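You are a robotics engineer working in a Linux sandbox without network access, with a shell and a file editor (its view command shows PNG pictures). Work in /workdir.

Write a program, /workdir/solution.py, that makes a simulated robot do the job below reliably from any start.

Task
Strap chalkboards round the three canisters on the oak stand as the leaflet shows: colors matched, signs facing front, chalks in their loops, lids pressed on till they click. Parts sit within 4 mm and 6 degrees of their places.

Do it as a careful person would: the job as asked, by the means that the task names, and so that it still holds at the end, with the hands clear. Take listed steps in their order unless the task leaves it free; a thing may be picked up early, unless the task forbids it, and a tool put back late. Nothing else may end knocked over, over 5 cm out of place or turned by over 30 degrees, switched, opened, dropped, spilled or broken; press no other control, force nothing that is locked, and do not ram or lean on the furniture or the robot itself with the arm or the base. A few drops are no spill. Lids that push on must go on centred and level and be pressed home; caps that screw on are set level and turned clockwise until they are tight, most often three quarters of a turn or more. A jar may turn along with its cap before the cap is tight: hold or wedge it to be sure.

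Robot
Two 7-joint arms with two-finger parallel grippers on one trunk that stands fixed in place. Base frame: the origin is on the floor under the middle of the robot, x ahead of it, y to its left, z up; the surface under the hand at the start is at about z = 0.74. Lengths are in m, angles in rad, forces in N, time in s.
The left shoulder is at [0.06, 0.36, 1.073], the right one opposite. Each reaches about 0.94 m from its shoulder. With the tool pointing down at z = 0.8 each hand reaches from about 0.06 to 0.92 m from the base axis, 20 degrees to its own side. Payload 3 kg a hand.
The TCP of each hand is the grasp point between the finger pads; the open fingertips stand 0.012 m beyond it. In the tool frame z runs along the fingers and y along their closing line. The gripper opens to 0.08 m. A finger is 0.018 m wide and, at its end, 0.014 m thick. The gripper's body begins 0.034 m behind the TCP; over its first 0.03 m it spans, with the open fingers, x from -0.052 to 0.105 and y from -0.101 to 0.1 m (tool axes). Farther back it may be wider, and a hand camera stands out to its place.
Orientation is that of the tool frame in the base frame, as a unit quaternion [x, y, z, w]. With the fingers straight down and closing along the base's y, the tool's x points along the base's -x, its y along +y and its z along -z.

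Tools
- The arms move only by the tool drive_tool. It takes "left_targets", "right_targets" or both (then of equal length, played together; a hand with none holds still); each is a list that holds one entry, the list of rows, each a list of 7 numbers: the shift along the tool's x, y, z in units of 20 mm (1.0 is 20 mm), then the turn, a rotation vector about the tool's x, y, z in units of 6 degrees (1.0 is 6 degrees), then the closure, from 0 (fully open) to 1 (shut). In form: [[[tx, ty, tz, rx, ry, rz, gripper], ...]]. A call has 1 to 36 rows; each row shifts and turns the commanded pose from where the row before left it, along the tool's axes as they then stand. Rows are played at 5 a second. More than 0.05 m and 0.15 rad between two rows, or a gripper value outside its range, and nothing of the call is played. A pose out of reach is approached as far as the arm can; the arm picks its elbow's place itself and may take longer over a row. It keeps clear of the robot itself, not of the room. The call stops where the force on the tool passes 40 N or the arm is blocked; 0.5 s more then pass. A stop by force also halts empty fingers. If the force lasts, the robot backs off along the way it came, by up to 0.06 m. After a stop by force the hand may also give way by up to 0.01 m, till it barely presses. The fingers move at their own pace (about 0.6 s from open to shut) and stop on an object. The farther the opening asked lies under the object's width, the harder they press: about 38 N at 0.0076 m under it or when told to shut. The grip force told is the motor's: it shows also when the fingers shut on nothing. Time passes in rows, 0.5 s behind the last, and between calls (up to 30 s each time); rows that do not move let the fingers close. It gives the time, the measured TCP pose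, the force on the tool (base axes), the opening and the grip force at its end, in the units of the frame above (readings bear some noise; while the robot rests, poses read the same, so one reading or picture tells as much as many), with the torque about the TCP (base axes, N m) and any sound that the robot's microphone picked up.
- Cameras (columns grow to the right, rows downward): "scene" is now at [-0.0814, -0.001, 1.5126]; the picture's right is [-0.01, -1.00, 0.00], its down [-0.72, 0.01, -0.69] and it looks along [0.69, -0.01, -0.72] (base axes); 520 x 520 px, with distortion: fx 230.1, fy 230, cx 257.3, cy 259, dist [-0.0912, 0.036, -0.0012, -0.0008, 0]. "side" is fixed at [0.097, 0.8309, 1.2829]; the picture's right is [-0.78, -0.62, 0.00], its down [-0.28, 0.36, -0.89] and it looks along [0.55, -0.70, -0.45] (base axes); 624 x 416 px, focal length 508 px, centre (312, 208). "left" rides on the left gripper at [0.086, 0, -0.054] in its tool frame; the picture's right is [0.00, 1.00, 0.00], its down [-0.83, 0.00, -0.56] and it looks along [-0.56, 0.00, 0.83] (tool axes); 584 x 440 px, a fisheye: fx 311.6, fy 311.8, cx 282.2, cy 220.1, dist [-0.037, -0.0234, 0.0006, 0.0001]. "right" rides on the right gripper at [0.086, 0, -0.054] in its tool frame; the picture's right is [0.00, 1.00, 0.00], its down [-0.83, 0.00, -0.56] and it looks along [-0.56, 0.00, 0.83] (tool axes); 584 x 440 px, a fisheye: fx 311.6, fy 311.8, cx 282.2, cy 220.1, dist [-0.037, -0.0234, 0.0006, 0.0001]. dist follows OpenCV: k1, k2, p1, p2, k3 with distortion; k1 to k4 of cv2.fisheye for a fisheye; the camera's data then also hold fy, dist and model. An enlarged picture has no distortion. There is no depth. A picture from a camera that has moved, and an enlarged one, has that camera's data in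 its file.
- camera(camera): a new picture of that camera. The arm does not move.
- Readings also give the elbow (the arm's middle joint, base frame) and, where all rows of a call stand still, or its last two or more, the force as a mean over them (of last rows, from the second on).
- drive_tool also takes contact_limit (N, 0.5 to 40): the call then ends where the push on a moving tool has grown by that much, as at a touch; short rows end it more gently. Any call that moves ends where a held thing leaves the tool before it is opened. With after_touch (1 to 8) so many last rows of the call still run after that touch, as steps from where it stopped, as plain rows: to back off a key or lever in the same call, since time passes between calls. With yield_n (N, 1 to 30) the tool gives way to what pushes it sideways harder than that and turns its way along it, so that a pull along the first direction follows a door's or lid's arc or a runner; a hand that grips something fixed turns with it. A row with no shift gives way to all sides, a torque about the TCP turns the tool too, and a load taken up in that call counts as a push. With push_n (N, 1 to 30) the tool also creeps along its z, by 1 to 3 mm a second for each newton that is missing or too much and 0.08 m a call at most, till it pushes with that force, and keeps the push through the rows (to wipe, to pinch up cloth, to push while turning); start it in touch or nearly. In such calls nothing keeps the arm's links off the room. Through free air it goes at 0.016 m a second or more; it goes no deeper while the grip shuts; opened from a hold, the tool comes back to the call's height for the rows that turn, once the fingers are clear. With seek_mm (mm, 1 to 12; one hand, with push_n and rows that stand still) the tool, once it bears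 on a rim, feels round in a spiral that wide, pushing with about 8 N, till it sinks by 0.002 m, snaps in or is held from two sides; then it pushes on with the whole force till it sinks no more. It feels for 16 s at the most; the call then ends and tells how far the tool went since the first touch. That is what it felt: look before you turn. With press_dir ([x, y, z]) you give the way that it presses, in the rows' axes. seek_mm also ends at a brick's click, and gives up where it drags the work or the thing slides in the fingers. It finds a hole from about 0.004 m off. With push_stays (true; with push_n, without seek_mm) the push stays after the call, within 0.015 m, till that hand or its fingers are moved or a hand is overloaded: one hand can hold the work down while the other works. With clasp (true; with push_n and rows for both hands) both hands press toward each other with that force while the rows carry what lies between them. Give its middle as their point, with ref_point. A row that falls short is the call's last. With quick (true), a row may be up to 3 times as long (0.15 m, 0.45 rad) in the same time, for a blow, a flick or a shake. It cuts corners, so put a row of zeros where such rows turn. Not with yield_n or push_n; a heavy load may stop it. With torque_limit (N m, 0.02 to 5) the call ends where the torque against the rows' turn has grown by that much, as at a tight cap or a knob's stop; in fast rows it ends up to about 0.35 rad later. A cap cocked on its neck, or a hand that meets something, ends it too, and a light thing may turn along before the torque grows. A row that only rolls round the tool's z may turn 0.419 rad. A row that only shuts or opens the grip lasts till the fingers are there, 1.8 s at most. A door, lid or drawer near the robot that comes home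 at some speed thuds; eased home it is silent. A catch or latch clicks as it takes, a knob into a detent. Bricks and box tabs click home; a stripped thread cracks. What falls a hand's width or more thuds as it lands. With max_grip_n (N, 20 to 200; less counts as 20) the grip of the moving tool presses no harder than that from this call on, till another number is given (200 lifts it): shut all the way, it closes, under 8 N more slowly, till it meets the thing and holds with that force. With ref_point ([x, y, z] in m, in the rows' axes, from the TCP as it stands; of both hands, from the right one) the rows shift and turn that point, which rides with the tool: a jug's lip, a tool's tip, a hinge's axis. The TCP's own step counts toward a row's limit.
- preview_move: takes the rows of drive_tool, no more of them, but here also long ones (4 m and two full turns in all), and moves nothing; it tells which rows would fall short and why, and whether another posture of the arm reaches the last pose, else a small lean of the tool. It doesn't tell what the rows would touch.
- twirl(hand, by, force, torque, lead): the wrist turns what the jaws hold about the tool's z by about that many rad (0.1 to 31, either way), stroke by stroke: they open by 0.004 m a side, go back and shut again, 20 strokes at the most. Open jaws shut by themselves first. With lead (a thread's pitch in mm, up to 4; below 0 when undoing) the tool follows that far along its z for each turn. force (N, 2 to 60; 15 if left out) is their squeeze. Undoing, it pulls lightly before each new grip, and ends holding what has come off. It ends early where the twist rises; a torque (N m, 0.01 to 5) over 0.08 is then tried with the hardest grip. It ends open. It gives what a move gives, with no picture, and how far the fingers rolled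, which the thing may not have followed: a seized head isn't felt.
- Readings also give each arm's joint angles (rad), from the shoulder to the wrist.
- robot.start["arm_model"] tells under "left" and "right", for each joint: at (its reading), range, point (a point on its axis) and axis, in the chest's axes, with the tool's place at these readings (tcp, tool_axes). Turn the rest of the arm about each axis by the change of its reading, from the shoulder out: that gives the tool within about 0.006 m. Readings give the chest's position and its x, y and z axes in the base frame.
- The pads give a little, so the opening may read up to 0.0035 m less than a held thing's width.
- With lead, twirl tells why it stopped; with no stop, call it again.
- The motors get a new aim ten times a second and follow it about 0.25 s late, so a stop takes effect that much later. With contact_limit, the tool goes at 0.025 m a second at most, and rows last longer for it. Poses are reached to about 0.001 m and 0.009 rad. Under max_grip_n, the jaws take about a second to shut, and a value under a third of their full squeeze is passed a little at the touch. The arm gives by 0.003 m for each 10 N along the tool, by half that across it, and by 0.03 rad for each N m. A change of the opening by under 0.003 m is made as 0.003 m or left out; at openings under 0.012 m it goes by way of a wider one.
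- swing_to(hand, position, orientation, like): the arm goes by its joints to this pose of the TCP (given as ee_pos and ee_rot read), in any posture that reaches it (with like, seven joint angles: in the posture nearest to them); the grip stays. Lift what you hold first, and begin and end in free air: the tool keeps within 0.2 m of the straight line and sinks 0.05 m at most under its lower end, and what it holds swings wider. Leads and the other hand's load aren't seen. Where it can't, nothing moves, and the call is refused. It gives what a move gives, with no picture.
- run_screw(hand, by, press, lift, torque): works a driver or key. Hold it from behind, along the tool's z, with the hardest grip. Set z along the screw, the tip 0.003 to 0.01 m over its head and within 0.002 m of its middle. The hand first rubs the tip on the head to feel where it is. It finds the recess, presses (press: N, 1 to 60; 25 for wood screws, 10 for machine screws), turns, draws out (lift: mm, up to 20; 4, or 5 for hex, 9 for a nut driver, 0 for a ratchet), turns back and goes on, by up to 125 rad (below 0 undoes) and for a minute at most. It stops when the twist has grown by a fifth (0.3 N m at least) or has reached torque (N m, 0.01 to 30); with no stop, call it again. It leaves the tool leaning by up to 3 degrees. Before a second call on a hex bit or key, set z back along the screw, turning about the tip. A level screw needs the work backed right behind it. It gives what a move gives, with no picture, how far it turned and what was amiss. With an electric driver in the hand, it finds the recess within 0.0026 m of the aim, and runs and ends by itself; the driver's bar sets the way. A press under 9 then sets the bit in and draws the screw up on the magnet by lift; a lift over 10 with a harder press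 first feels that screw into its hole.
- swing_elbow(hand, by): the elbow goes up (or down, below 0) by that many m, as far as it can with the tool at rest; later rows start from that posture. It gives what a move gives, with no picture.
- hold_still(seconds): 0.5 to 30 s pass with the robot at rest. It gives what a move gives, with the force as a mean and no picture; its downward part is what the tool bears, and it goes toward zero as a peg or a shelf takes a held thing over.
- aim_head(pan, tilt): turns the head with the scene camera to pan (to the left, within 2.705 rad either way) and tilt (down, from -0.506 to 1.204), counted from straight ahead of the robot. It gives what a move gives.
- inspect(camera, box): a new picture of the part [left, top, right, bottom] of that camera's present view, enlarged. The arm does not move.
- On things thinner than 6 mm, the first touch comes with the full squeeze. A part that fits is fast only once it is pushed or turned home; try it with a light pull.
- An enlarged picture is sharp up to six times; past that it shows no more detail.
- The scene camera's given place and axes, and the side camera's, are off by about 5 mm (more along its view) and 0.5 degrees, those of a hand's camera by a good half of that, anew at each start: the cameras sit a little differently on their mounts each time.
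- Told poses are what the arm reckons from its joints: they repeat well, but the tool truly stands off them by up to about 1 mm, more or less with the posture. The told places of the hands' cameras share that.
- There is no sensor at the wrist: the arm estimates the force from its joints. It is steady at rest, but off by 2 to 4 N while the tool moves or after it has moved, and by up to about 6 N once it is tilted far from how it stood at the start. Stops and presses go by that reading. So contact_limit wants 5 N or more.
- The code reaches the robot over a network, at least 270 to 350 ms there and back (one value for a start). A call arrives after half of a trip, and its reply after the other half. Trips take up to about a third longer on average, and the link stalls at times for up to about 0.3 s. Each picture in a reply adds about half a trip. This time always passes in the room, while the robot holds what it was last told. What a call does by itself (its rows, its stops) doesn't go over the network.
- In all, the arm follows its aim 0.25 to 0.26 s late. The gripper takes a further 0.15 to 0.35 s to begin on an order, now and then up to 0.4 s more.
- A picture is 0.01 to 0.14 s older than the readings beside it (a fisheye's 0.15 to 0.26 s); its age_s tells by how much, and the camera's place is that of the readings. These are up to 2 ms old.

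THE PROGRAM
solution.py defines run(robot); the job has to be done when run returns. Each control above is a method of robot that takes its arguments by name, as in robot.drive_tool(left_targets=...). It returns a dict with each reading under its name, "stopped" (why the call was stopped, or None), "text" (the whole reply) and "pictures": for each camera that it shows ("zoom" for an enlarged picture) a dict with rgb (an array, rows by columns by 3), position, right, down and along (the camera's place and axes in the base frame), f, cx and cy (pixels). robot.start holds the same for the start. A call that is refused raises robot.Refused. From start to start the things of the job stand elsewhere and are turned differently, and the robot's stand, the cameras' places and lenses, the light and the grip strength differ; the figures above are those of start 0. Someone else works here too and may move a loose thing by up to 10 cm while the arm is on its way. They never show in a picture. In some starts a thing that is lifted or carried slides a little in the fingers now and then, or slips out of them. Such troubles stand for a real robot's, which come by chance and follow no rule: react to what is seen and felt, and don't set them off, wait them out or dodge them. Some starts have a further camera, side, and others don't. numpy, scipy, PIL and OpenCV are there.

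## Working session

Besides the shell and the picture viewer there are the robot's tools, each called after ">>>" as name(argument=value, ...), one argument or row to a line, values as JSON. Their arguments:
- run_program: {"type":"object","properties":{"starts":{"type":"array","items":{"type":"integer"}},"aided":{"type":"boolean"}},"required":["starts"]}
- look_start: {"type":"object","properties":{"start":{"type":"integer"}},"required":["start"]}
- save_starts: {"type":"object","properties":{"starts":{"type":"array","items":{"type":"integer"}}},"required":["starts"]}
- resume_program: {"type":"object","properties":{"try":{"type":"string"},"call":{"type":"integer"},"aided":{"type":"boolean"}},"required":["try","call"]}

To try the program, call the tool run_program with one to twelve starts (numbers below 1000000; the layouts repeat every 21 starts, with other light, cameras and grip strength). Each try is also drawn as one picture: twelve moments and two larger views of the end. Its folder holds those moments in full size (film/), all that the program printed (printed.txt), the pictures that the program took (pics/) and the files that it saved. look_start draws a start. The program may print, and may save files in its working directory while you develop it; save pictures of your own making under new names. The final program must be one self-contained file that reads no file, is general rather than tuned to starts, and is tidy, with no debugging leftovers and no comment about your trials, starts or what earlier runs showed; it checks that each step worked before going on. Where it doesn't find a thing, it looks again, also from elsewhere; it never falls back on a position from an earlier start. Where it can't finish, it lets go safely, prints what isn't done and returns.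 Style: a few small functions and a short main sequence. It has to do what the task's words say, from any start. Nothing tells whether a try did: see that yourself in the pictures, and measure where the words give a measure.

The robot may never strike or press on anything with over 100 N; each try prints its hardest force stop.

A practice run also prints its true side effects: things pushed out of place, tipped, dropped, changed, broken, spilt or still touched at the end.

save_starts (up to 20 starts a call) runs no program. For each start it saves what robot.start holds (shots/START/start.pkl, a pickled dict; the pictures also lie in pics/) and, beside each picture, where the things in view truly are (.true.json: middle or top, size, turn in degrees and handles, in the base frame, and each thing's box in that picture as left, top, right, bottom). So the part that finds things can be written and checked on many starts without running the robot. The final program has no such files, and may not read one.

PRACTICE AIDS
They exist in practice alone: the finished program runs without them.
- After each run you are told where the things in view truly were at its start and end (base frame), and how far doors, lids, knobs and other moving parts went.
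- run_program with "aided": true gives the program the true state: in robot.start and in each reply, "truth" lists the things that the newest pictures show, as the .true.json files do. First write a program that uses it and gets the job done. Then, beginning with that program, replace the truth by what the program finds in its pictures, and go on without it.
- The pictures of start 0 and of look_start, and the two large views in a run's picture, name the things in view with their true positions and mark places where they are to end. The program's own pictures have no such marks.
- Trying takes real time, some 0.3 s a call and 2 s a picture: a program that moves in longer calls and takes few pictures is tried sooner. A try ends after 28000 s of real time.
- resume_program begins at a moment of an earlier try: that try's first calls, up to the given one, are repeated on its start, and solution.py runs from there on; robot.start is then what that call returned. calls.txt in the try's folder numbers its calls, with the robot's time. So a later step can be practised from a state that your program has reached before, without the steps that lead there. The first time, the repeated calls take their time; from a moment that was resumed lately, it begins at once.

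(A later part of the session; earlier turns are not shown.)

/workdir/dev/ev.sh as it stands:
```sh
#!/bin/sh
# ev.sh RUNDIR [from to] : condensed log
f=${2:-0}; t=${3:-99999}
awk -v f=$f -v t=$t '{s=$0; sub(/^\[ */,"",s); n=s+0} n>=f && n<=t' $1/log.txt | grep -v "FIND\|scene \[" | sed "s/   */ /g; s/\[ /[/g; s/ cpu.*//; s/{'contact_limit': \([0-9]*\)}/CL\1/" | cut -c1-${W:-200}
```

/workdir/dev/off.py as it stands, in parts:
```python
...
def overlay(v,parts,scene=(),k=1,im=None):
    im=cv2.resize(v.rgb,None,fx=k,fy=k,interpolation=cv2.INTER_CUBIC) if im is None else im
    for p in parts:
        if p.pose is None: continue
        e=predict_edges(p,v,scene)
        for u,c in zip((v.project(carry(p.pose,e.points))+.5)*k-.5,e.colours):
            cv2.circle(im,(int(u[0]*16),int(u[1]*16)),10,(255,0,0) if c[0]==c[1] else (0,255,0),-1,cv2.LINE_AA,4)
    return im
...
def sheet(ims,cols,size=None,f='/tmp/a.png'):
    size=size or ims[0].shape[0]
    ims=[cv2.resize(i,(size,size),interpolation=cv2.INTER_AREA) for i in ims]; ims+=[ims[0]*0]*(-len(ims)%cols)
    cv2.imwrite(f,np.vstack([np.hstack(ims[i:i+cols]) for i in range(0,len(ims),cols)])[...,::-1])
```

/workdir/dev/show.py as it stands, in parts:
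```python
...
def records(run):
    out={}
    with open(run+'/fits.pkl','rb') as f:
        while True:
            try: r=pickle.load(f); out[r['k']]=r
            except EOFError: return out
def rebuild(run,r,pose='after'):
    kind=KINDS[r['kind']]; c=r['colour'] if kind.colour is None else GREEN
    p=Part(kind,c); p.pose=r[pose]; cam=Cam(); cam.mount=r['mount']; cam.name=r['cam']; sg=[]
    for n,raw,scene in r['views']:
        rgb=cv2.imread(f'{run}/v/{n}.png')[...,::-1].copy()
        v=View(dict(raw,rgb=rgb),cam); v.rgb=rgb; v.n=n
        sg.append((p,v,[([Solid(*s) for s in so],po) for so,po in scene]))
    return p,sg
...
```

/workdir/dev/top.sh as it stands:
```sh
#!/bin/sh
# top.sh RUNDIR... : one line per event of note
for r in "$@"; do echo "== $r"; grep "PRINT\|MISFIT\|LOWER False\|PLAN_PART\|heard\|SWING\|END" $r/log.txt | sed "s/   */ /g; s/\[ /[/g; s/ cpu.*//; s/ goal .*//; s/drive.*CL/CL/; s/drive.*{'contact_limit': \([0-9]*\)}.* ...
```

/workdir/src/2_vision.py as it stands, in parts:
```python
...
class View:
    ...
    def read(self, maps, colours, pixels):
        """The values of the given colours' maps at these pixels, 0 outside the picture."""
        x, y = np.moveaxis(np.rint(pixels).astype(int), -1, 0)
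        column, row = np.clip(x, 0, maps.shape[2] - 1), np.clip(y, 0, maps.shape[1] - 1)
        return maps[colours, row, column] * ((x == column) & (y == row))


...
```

>>> run_program(
  starts=[3,12],
  aided=true,
)

```text
start 3: the program ran to its end; ended at 1587 s after 781 calls; force stops 1, the hardest at 40 N; side effects: none; picture: runs/010_start3/film.png
truly, at the start (base frame, m): oak stand middle [0.735, -0.014, 0.758], turned -98.0 degrees; green enamel canister middle [0.654, 0.254, 0.785], turned -94.0 degrees; leather strap middle [0.827, -0.296, 0.749], turned -97.0 degrees; green bordered chalkboard middle [0.569, -0.083, 0.8], turned -79.0 degrees; yellow chalk middle [0.523, -0.237, 0.776], turned -106.0 degrees; pink enamel canister middle [0.768, 0.249, 0.785], turned -97.0 degrees; leather strap middle [0.696, -0.313, 0.749], turned -104.0 degrees; pink bordered chalkboard middle [0.53, 0.124, 0.8], turned -79.0 degrees; yellow chalk middle [0.512, -0.275, 0.776], turned -106.0 degrees; blue enamel canister middle [0.529, 0.246, 0.785], turned -84.0 degrees; leather strap middle [0.541, -0.448, 0.749], turned -90.0 degrees; blue bordered chalkboard middle [0.549, 0.02, 0.8], turned -79.0 degrees; yellow chalk middle [0.501, -0.313, 0.776], turned -106.0 degrees; green knobbed lid middle [0.801, 0.397, 0.758], turned -22.0 degrees; pink knobbed lid middle [0.539, 0.405, 0.758], turned 117.0 degrees; blue knobbed lid middle [0.675, 0.387, 0.758], turned 36.0 degrees
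truly, at the end (base frame, m): oak stand middle [0.735, -0.014, 0.758], turned -98.0 degrees; green enamel canister middle [0.747, 0.101, 0.795], turned -106.0 degrees; leather strap middle [0.713, -0.137, 0.811], turned -99.0 degrees; green bordered chalkboard middle [0.694, 0.109, 0.82], turned -98.0 degrees; yellow chalk middle [0.739, 0.05, 0.836], turned -63.0 degrees; pink enamel canister middle [0.732, -0.014, 0.795], turned -121.0 degrees; leather strap middle [0.741, 0.094, 0.811], turned -98.0 degrees; pink bordered chalkboard middle [0.526, 0.123, 0.8], turned -79.0 degrees; yellow chalk middle [0.71, -0.182, 0.836], turned -90.0 degrees; blue enamel canister middle [0.717, -0.129, 0.795], turned -119.0 degrees; leather strap middle [0.728, -0.021, 0.811], turned -97.0 degrees; blue bordered chalkboard middle [0.666, -0.121, 0.82], turned -99.0 degrees; yellow chalk middle [0.727, -0.066, 0.836], turned -85.0 degrees; green knobbed lid middle [0.796, 0.393, 0.758], turned -21.0 degrees; pink knobbed lid middle [0.539, 0.402, 0.758], turned 113.0 degrees; blue knobbed lid middle [0.671, 0.38, 0.758], turned 35.0 degrees
[221 457] Setback: the chalkboard (pink) does not show in the hand as it should
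[244 504] Setback: the chalkboard (pink) does not show in the hand as it should
[266 550] Setback: the chalkboard (pink) does not show in the hand as it should
[290 597] Setback: the chalkboard (pink) does not show in the hand as it should
[314 645] Setback: the chalkboard (pink) does not show in the hand as it should
[338 693] Setback: the chalkboard (pink) does not show in the hand as it should
[385 782] Setback: the lid (green) does not show in the hand as it should
[405 823] Setback: the lid (green) does not show in the hand as it should
[424 863] Setback: the lid (green) does not show in the hand as it should
[442 902] Setback: the lid (green) does not show in the hand as it should
[464 945] Setback: the canister (green) is not where it was seen
[484 985] Setback: the lid (green) does not show in the hand as it should
[504 1026] Setback: the lid (pink) does not show in the hand as it should
[523 1065] Setback: the lid (pink) does not show in the hand as it should
[542 1103] Setback: the lid (pink) does not show in the hand as it should
[562 1143] Setback: the lid (pink) does not show in the hand as it should
[581 1182] Setback: the lid (pink) does not show in the hand as it should
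[599 1220] Setback: the lid (pink) does not show in the hand as it should
[617 1259] Setback: the lid (blue) does not show in the hand as it should
[637 1301] Setback: the lid (blue) does not show in the hand as it should
[659 1345] Setback: the lid (blue) does not show in the hand as it should
[680 1388] Setback: the lid (blue) does not show in the hand as it should
[700 1430] Setback: the lid (blue) does not show in the hand as it should
[717 1468] Setback: the left arm was stopped: stopped in row 2 (left hand): the force on the tool passed its limit at 40 N (the readings are from after the stop); the commanded pose is now the measured one
[781 1587] Not done: chalkboard (pink), lid (green), lid (pink), lid (blue)

start 12: the program ran to its end; ended at 1858 s after 879 calls; force stops 2, the hardest at 40 N; side effects: pantry green sign on the floor; picture: runs/010_start12/film.png
truly, at the start (base frame, m): oak stand middle [0.724, -0.03, 0.758], turned -90.0 degrees; green enamel canister middle [0.647, 0.244, 0.785], turned -86.0 degrees; leather strap middle [0.809, -0.321, 0.749], turned -122.0 degrees; green bordered chalkboard middle [0.524, -0.09, 0.8], turned -100.0 degrees; yellow chalk middle [0.521, -0.198, 0.776], turned -106.0 degrees; pink enamel canister middle [0.776, 0.231, 0.785], turned 118.0 degrees; leather strap middle [0.659, -0.346, 0.749], turned -90.0 degrees; pink bordered chalkboard middle [0.558, 0.117, 0.8], turned -100.0 degrees; yellow chalk middle [0.511, -0.237, 0.776], turned -106.0 degrees; blue enamel canister middle [0.526, 0.237, 0.785], turned -83.0 degrees; leather strap middle [0.54, -0.387, 0.749], turned -92.0 degrees; blue bordered chalkboard middle [0.541, 0.013, 0.8], turned -100.0 degrees; yellow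 chalk middle [0.5, -0.275, 0.776], turned -106.0 degrees; green knobbed lid middle [0.788, 0.366, 0.758], turned 17.0 degrees; pink knobbed lid middle [0.533, 0.386, 0.758], turned 8.0 degrees; blue knobbed lid middle [0.668, 0.377, 0.758], turned -12.0 degrees
truly, at the end (base frame, m): oak stand middle [0.724, -0.03, 0.758], turned -90.0 degrees; green enamel canister middle [0.72, 0.086, 0.8], turned -105.0 degrees; leather strap middle [0.716, -0.04, 0.811], turned -89.0 degrees; green bordered chalkboard middle [1.043, -0.619, 0.005], turned 2.0 degrees; yellow chalk middle [0.521, -0.199, 0.776], turned -105.0 degrees; pink enamel canister middle [0.72, -0.031, 0.795], turned 102.0 degrees; leather strap middle [0.713, 0.078, 0.815], turned -90.0 degrees; pink bordered chalkboard middle [0.667, -0.033, 0.82], turned -89.0 degrees; yellow chalk middle [0.723, -0.2, 0.836], turned -96.0 degrees; blue enamel canister middle [0.721, -0.147, 0.795], turned -121.0 degrees; leather strap middle [0.718, -0.156, 0.811], turned -88.0 degrees; blue bordered chalkboard middle [0.669, -0.15, 0.82], turned -88.0 degrees; yellow chalk middle [0.721, -0.085, 0.836], turned -79.0 degrees; green knobbed lid middle [0.789, 0.366, 0.758], turned 16.0 degrees; pink knobbed lid middle [0.72, -0.031, 0.851], turned -25.0 degrees; blue knobbed lid middle [0.67, 0.375, 0.758], turned -12.0 degrees
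[23 61] Setback: the left camera's pictures do not agree
[242 508] Setback: the chalkboard (green) would not go in
[275 568] Setback: the left arm was stopped: stopped in row 1 (left hand): the force on the tool passed its limit at 40 N (the readings are from after the stop); the commanded pose is now the measured one
[299 619] Setback: the strap (green) is not where it was seen
[322 666] Setback: the left arm was stopped: stopped in row 1 (left hand): the force on the tool passed its limit at 40 N (the readings are from after the stop); the commanded pose is now the measured one
[345 721] Setback: the chalkboard (green) was not found
[366 768] Setback: the chalkboard (green) was not found
[416 862] Setback: no hand can take the chalkboard (blue) to its place
[419 862] Setback: no hand can take the chalkboard (blue) to its place
[422 862] Setback: no hand can take the chalkboard (blue) to its place
[425 862] Setback: no hand can take the chalkboard (blue) to its place
[428 862] Setback: no hand can take the chalkboard (blue) to its place
[448 921] Setback: the canister (green) is not where it was seen
[470 966] Setback: the canister (green) is not where it was seen
[491 1010] Setback: the canister (green) is not where it was seen
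[511 1054] Setback: the canister (green) is not where it was seen
[532 1098] Setback: the canister (green) is not where it was seen
[551 1141] Setback: the canister (green) is not where it was seen
[595 1238] Setback: the lid (blue) does not show in the hand as it should
[615 1284] Setback: the lid (blue) does not show in the hand as it should
[635 1330] Setback: the lid (blue) does not show in the hand as it should
[656 1376] Setback: the lid (blue) does not show in the hand as it should
[679 1426] Setback: the lid (blue) does not show in the hand as it should
[699 1472] Setback: the lid (blue) does not show in the hand as it should
[720 1518] Setback: the strap (green) is not where it was seen
[743 1568] Setback: the strap (green) is not where it was seen
[766 1619] Setback: the strap (green) is not where it was seen
[787 1667] Setback: the strap (green) is not where it was seen
[810 1717] Setback: the strap (green) is not where it was seen
[834 1769] Setback: the strap (green) is not where it was seen
[879 1858] Not done: chalkboard (green), chalkboard (blue), lid (green), lid (blue), chalk (green)
```

```bash
cd /workdir; dev/top.sh runs/010_start3 | head -34; dev/top.sh runs/010_start12 | head -24; grep mount runs/010_start*/log.txt | cut -c1-120; dev/ev.sh runs/010_start12 205 242 | grep -v "drive [lr] 1 "
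```

```text
== runs/010_start3
[25 66.7] SWING left [-0.33 -0.5 -0.56 2.43 -0.28 1.17 -0.72] 
[46 96.1]  canister (green) cost 0.0 left (3, 0) on stand
[63 148.9] MISFIT canister (green) 0.96 [-0.31 0.92 0.72 0.43 0.04 0. ]
[67 154.9]  canister (pink) cost 0.0 left (3, 0) on stand
[84 186.4] MISFIT canister (pink) 1.43 [-0.45 0.99 1.06 0.12 0.16 -0. ]
[88 192.7]  canister (blue) cost 0.0 right (3, 0) on stand
[107 229.4] MISFIT canister (blue) 1.18 [0.55 0.56 0.91 0.03 -0.03 0. ]
[109 236.8] SWING right [-0.27 -0.52 -0.61 2.42 -0.31 1.18 -0.69] 
[112 236.8]  strap (green) cost 1.4 right (22.3, 10) on canister (green)
[131 276.1] MISFIT strap (green) 0.67 [0.64 0.13 0.19 0.66 0.35 -0.44]
[135 283.2]  strap (pink) cost 0.8 right (22.3, 0) on canister (pink)
[151 319.7] MISFIT strap (pink) 1.48 [-0.76 1.33 0.27 0.17 0.4 -0.09]
[153 328.9] SWING right [-0.27 -0.52 -0.61 2.43 -0.32 1.18 -0.69] 
[156 328.9]  strap (blue) cost 3.4 right (22.3, 10) on canister (blue)
[174 365.8] MISFIT strap (blue) 0.97 [0.46 0.94 0.43 0.5 0.25 -0.55]
[179 373.9]  chalkboard (green) cost 0.0 left (4, 0) on strap (green)
[198 410.2] MISFIT chalkboard (green) 1.59 [-0.08 0.33 0.54 1.73 1.48 -0.64]
[200 418.4] SWING left [-0.33 -0.51 -0.56 2.43 -0.29 1.16 -0.72] 
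[203 418.4]  chalkboard (pink) cost 0.0 right (4, 0) on strap (pink)
[221 457.3] PRINT Setback: the chalkboard (pink) does not show in the hand as it should
[223 465.1] SWING right [-0.27 -0.52 -0.61 2.42 -0.31 1.18 -0.69] 
[226 465.1]  chalkboard (pink) cost 0.0 right (4, 0) on strap (pink)
[244 504.0] PRINT Setback: the chalkboard (pink) does not show in the hand as it should
[247 512.9] SWING right [-0.27 -0.52 -0.61 2.43 -0.32 1.18 -0.69] 
[250 512.9]  chalkboard (pink) cost 0.0 right (4, 0) on strap (pink)
[266 549.7] PRINT Setback: the chalkboard (pink) does not show in the hand as it should
[269 558.6] SWING right [-0.27 -0.52 -0.61 2.42 -0.32 1.18 -0.69] 
[272 558.6]  chalkboard (pink) cost 0.0 right (4, 0) on strap (pink)
[288 593.4] LOWER False off [0.3 0. 3.6]
[290 597.1] PRINT Setback: the chalkboard (pink) does not show in the hand as it should
[293 606.1] SWING right [-0.27 -0.52 -0.61 2.42 -0.32 1.18 -0.69] 
[296 606.1]  chalkboard (pink) cost 0.0 right (4, 0) on strap (pink)
[314 644.7] PRINT Setback: the chalkboard (pink) does not show in the hand as it should
== runs/010_start12
[23 60.7] PRINT Setback: the left camera's pictures do not agree
[43 109.1] SWING left [-0.23 -0.54 -0.65 2.42 -0.34 1.19 -0.67] 
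[64 141.5]  canister (green) cost 0.0 left (3, 0) on stand
[82 198.6] MISFIT canister (green) 0.44 [0.52 0.41 -0.16 0.44 -0.15 0. ]
[86 204.6]  canister (pink) cost 0.0 left (3, 0) on stand
[104 239.2] MISFIT canister (pink) 0.68 [0.61 0.06 0.26 0.16 0.02 0. ]
[108 245.8]  canister (blue) cost 0.0 right (3, 0) on stand
[126 283.3] MISFIT canister (blue) 0.89 [-0.05 0.53 0.78 0.18 -0.19 0. ]
[128 291.2] SWING right [-0.27 -0.52 -0.61 2.42 -0.31 1.18 -0.69] 
[131 291.2]  strap (green) cost 0.8 right (22.3, 0) on canister (green)
[148 331.2] MISFIT strap (green) 0.49 [-0.02 0.37 0.42 0.36 0.25 0.11]
[152 338.5]  strap (pink) cost 3.1 right (22.3, 10) on canister (pink)
[169 377.2] MISFIT strap (pink) 0.47 [-0.15 0.54 0.06 0.34 0.41 -0.22]
[173 384.8]  strap (blue) cost 2.5 right (16.8, 0) on canister (blue)
[190 420.8] MISFIT strap (blue) 0.91 [0.51 0.86 -0.07 0.69 0.31 -0.22]
[194 426.6]  chalkboard (green) cost 0.0 left (4, 0) on strap (green)
[210 460.8] LOWER False off [0.14 -0.68 11.49]
[218 470.7] LOWER False off [0.91 -0.1 9.54]
[226 481.1] LOWER False off [-0.14 -0.58 9.29]
[234 491.6] LOWER False off [-0.33 0.08 9.55]
[242 507.7] PRINT Setback: the chalkboard (green) would not go in
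[245 516.5] SWING left [-0.23 -0.54 -0.64 2.43 -0.34 1.18 -0.67] 
[248 516.5]  chalkboard (green) cost 0.0 left (4, 0) on strap (green)
runs/010_start12/log.txt:[ 23   60.7]  mount left [ 0.08  1.27  1.05 -0.57  0.06  0.16] share 0.50
runs/010_start12/log.txt:[ 23   60.7]  mount left [ 0.04  1.08  1.05 -0.63  0.07  0.16] share 0.51
runs/010_start12/log.txt:[ 41   98.5]  mount left [ 0.34  1.89  0.83 -0.42 -0.01  0.15] share 0.63
runs/010_start12/log.txt:[ 41   98.5]  mount left [ 0.33  1.88  0.84 -0.42 -0.01  0.15] share 0.64
runs/010_start12/log.txt:[ 57  133.9]  mount right [-2.6   1.33  3.83  0.11  0.17 -0.13] share 0.90
runs/010_start12/log.txt:[ 57  133.9]  mount right [-2.61  1.41  3.85  0.13  0.18 -0.14] share 0.90
runs/010_start12/log.txt:[ 58  141.5]  mount scene [ 2.39 -0.47 -2.98  0.08  0.22 -0.14] share 0.83
runs/010_start12/log.txt:[ 58  141.5]  mount scene [ 3.07 -0.36 -3.16  0.09  0.19 -0.13] share 0.83
runs/010_start3/log.txt:[ 23   57.3]  mount left [-0.24 -4.26 -2.1   0.28  0.37 -0.28] share 0.64
runs/010_start3/log.txt:[ 23   57.3]  mount left [-0.09 -4.29 -2.18  0.27  0.32 -0.28] share 0.65
runs/010_start3/log.txt:[ 39   89.0]  mount right [-2.12 -0.2  -3.99 -0.06  0.1   0.02] share 0.93
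runs/010_start3/log.txt:[ 39   89.0]  mount right [-2.12 -0.21 -4.   -0.06  0.1   0.02] share 0.92
runs/010_start3/log.txt:[ 40   96.1]  mount scene [ 1.46 -0.95 -1.2  -0.07 -0.06  0.22] share 0.82
runs/010_start3/log.txt:[ 40   96.1]  mount scene [ 2.57 -1.66 -1.4  -0.11 -0.12  0.22] share 0.82
[205 452.1] fit#324 strap (green) left [205] share 0.74 moved [0.75 -0.02 -0.23 -0.2 -0.39 -0.19] at [719.53 85.12 802.01 -0.04 -0.25 -90.15]
[210 460.8] drive l 12 [663.5 88.2 867.8] F [-1. -0.3 0.7] gap 3.1 CL6 STOP row 9 (left hand): the force on the tool changed by as much as w ["stopped in row 9 (left hand): the force on the tool chang
[210 460.8] LOWER False off [0.14 -0.68 11.49]
[211 462.4] drive l 4 [663.1 89.8 895.1] F [0. -2.4 0.6] gap 3.1 
[212 462.4] fit#325 chalkboard (green) left [212] share 0.61 moved [-0.13 -0.05 0.13 -0. -0.12 -0.18] at [663.87 85.86 859.06 -0.13 -0.8 -89.97]
[212 462.4] fit#326 chalkboard (green) left [212] share 0.75 moved [-1.31 -0.03 2.11 -0.01 -1.15 -0.19] at [663.9 84.1 857.12 -0.93 -1.61 -89.96]
[213 462.4] fit#327 strap (green) left [213] share 0.71 moved [0.37 -0.05 -0.24 -0.13 -0.31 -0.09] at [719.48 84.75 801.77 -0.39 -0.39 -90.24]
[218 470.7] drive l 12 [664.4 90. 867.9] F [-1.8 -2. 1.8] gap 3.1 CL6 STOP row 8 (left hand): the force on the tool changed by as much as w ["stopped in row 8 (left hand): the force on the tool change
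[218 470.7] LOWER False off [0.91 -0.1 9.54]
[219 472.4] drive l 4 [663.1 89.9 896.8] F [-0.6 -0.6 0.8] gap 3.1 
[220 472.4] fit#328 chalkboard (green) left [220] share 0.71 moved [-0.05 -0.07 0.09 -0.04 0.1 -0.26] at [663.56 85.3 858.57 0.08 0.08 -89.7 ]
[220 472.4] fit#329 chalkboard (green) left [220] share 0.76 moved [-0.77 -0.03 1.2 -0.03 -0.27 -0.32] at [663.6 84.41 857.44 -0.21 -0.2 -89.64]
[221 472.4] fit#330 strap (green) left [221] share 0.72 moved [-0.21 -0.09 0.01 -0.17 -0.06 -0.06] at [719.38 84.97 801.77 -0.56 -0.3 -90.3 ]
[226 481.1] drive l 12 [663.5 89.9 867.9] F [-2.3 0.5 1.5] gap 3.1 CL6 STOP row 9 (left hand): the force on the tool changed by as much as w ["stopped in row 9 (left hand): the force on the tool chang
[226 481.1] LOWER False off [-0.14 -0.58 9.29]
[227 482.9] drive l 4 [663.6 90.9 897.8] F [-2.4 -0.4 0.1] gap 3.1 
[228 482.9] fit#331 chalkboard (green) left [228] share 0.65 moved [-0.13 -0.2 0.2 0.18 -0.08 0.48] at [663.32 85.64 859.44 -1.06 -0.05 -90.96]
[228 482.9] fit#332 chalkboard (green) left [228] share 0.67 moved [-1.45 -0.15 2.46 0.14 -0.55 0.34] at [663.36 84.12 857.15 -1.4 -0.45 -90.82]
[229 482.9] fit#333 strap (green) left [229] share 0.68 moved [0.41 0.21 -0.44 0.02 -0.17 0.13] at [719.59 84.55 801.34 -0.68 -0.45 -90.18]
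[234 491.6] drive l 12 [663.7 90.3 867.9] F [-1.3 -0.2 3.3] gap 3.1 CL6 STOP row 9 (left hand): the force on the tool changed by as much as w ["stopped in row 9 (left hand): the force on the tool chan
[234 491.6] LOWER False off [-0.33 0.08 9.55]
[235 495.3] drive l 14 [519.2 -89.4 878.5] F [-2.7 -1.5 0.8] gap 3.1 [0.2 0.6 0.6 1.8 -0.4 0.8 -0.7] 
[240 503.3] drive l 14 [519.7 -89.4 832.1] F [-2.3 -1.9 4.9] gap 3.1 CL6 
[240 503.3] LOWER True off [-0.2 -0.1 -0.2]
[241 505.9] drive l 5 [519.7 -89.3 832.1] F [-1.6 -1.3 0.6] gap 16.1 
[242 507.7] drive l 4 [519.9 -88.3 885.2] F [-2.6 -2.3 -0.7] gap 16.1 
[242 507.7] PRINT Setback: the chalkboard (green) would not go in
```

```bash
cd /workdir && grep "fit#.*chalkboard" runs/010_start3/log.txt | head -8 | sed 's/   */ /g' | cut -c1-130;  grep "fit#.*lid" runs/010_start3/log.txt | grep -v scene | head -4 | sed 's/   */ /g'| cut -c1-130; grep "fit#.*chalkboard" runs/010_start12/log.txt | head -3 | sed 's/   */ /g'| cut -c1-130; grep "fit#.*canister" runs/010_start12/log.txt | head -7 | tail -3| sed 's/   */ /g'| cut -c1-130
```

```text
[183 386.2] fit#285 chalkboard (green) left [181, 183] share 0.75 moved [-0.46 0.28 -0.18 -0.05 -0.16 0.1 ] at [564.82 -83.39 799.
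[189 397.5] fit#286 chalkboard (green) left [189] share 0.54 moved [-0.17 -0.83 0.22 0.68 -0.65 0.19] at [689.81 107.97 859.14 0.1
[189 397.5] fit#287 chalkboard (green) left [189] share 0.54 moved [-2.85 -0.78 3.78 0.52 -3.7 -0.26] at [689.39 103.61 855.61 -2.
[198 410.2] fit#289 chalkboard (green) left [198] share 0.66 moved [ 0. -0.2 0.71 1.62 1.68 -0.52] at [690.84 108.53 820.05 3.03 -
[207 430.9] fit#299 chalkboard (pink) right [205, 207] share 0.74 moved [-0.3 1.56 0.12 -0.1 -0.02 -0.02] at [526.3 122.78 800.38 
[213 442.0] fit#300 chalkboard (pink) right [213] share 0.41 moved [-0.15 0.14 0.32 -0.48 -0.04 -0.35] at [676.97 -5.82 860.66 0.2
[213 442.0] fit#301 chalkboard (pink) right [213] share 0.47 moved [-2.22 0.13 2.92 -0.31 -0.25 -0.02] at [677.39 -3.66 858.08 0.5
[230 477.4] fit#311 chalkboard (pink) right [228, 230] share 0.75 moved [-0.18 1.44 -0.02 -0.24 -0.07 -0.12] at [526.26 122.74 800
[370 752.3] fit#384 lid (green) left [370] share 0.60 moved [ 1.4 -1.08 -1.06 -0.06 -0.18 -0. ] at [799.52 396.2 738.73 0.1 -0.04 
[377 766.0] fit#385 lid (green) left [377] share 0.48 moved [-0.43 -0.48 -0.78 0.27 -0.16 -0.01] at [754.25 77.87 868.7 -0.35 -0.3
[377 766.0] fit#386 lid (green) left [377] share 0.45 moved [-0.42 -0.48 -0.82 0.27 -0.14 0. ] at [754.24 77.89 868.75 -0.34 -0.36
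[391 794.4] fit#395 lid (green) left [391] share 0.58 moved [ 0.87 -1.92 -0.71 -0.08 -0.09 -0. ] at [798.97 396.15 738.05 0. -0.06
[198 440.1] fit#321 chalkboard (green) left [196, 198] share 0.70 moved [-1.24 -0.44 -0.36 0.08 -0.03 -0.55] at [ 519.83 -89.11 80
[204 452.1] fit#322 chalkboard (green) left [204] share 0.47 moved [-0.58 0.41 -0.38 -0.22 -1.03 0.44] at [664.03 84.5 860.48 -0.0
[204 452.1] fit#323 chalkboard (green) left [204] share 0.55 moved [-3.76 0.89 3.6 0.12 -2.25 -0.22] at [664.35 80.65 856.5 -1.31 
[ 23 60.7] fit#88 canister (blue) left [11, 13, 15, 17, 19, 21, 23] share 0.51 moved [ 0.06 0.07 0.01 0.06 -0.04 0.01] at [524.98 
[ 29 77.2] fit#110 canister (blue) left [29] share 0.77 moved [ 1.29 -1.64 -2.1 0.02 0.65 0.05] at [544.95 218.03 737.9 0.06 0.65 
[ 29 77.2] fit#111 canister (blue) left [29] share 0.07 moved [ 1.01 -0.54 -0.09 -0.15 -0.04 -0. ] at [584.84 227.21 739.91 -0.16 
```

```bash
cd /workdir && python3 - <<'E'
exec(open('dev/show.py').read().split("if __name__")[0])
ims=[]
for run,ks in (('runs/010_start3',(286,300,385)),('runs/010_start12',(322,324,88))):
    R=records(run)
    for k in ks:
        p,sg=rebuild(run,R[k],'before' if k in (286,300,322) else 'after'); _,v,sc=sg[-2 if k==88 else 0]
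        ims.append(overlay(v,[p],sc,k=2))
sheet(ims,3,660)
E
```

```text
(no output)
```

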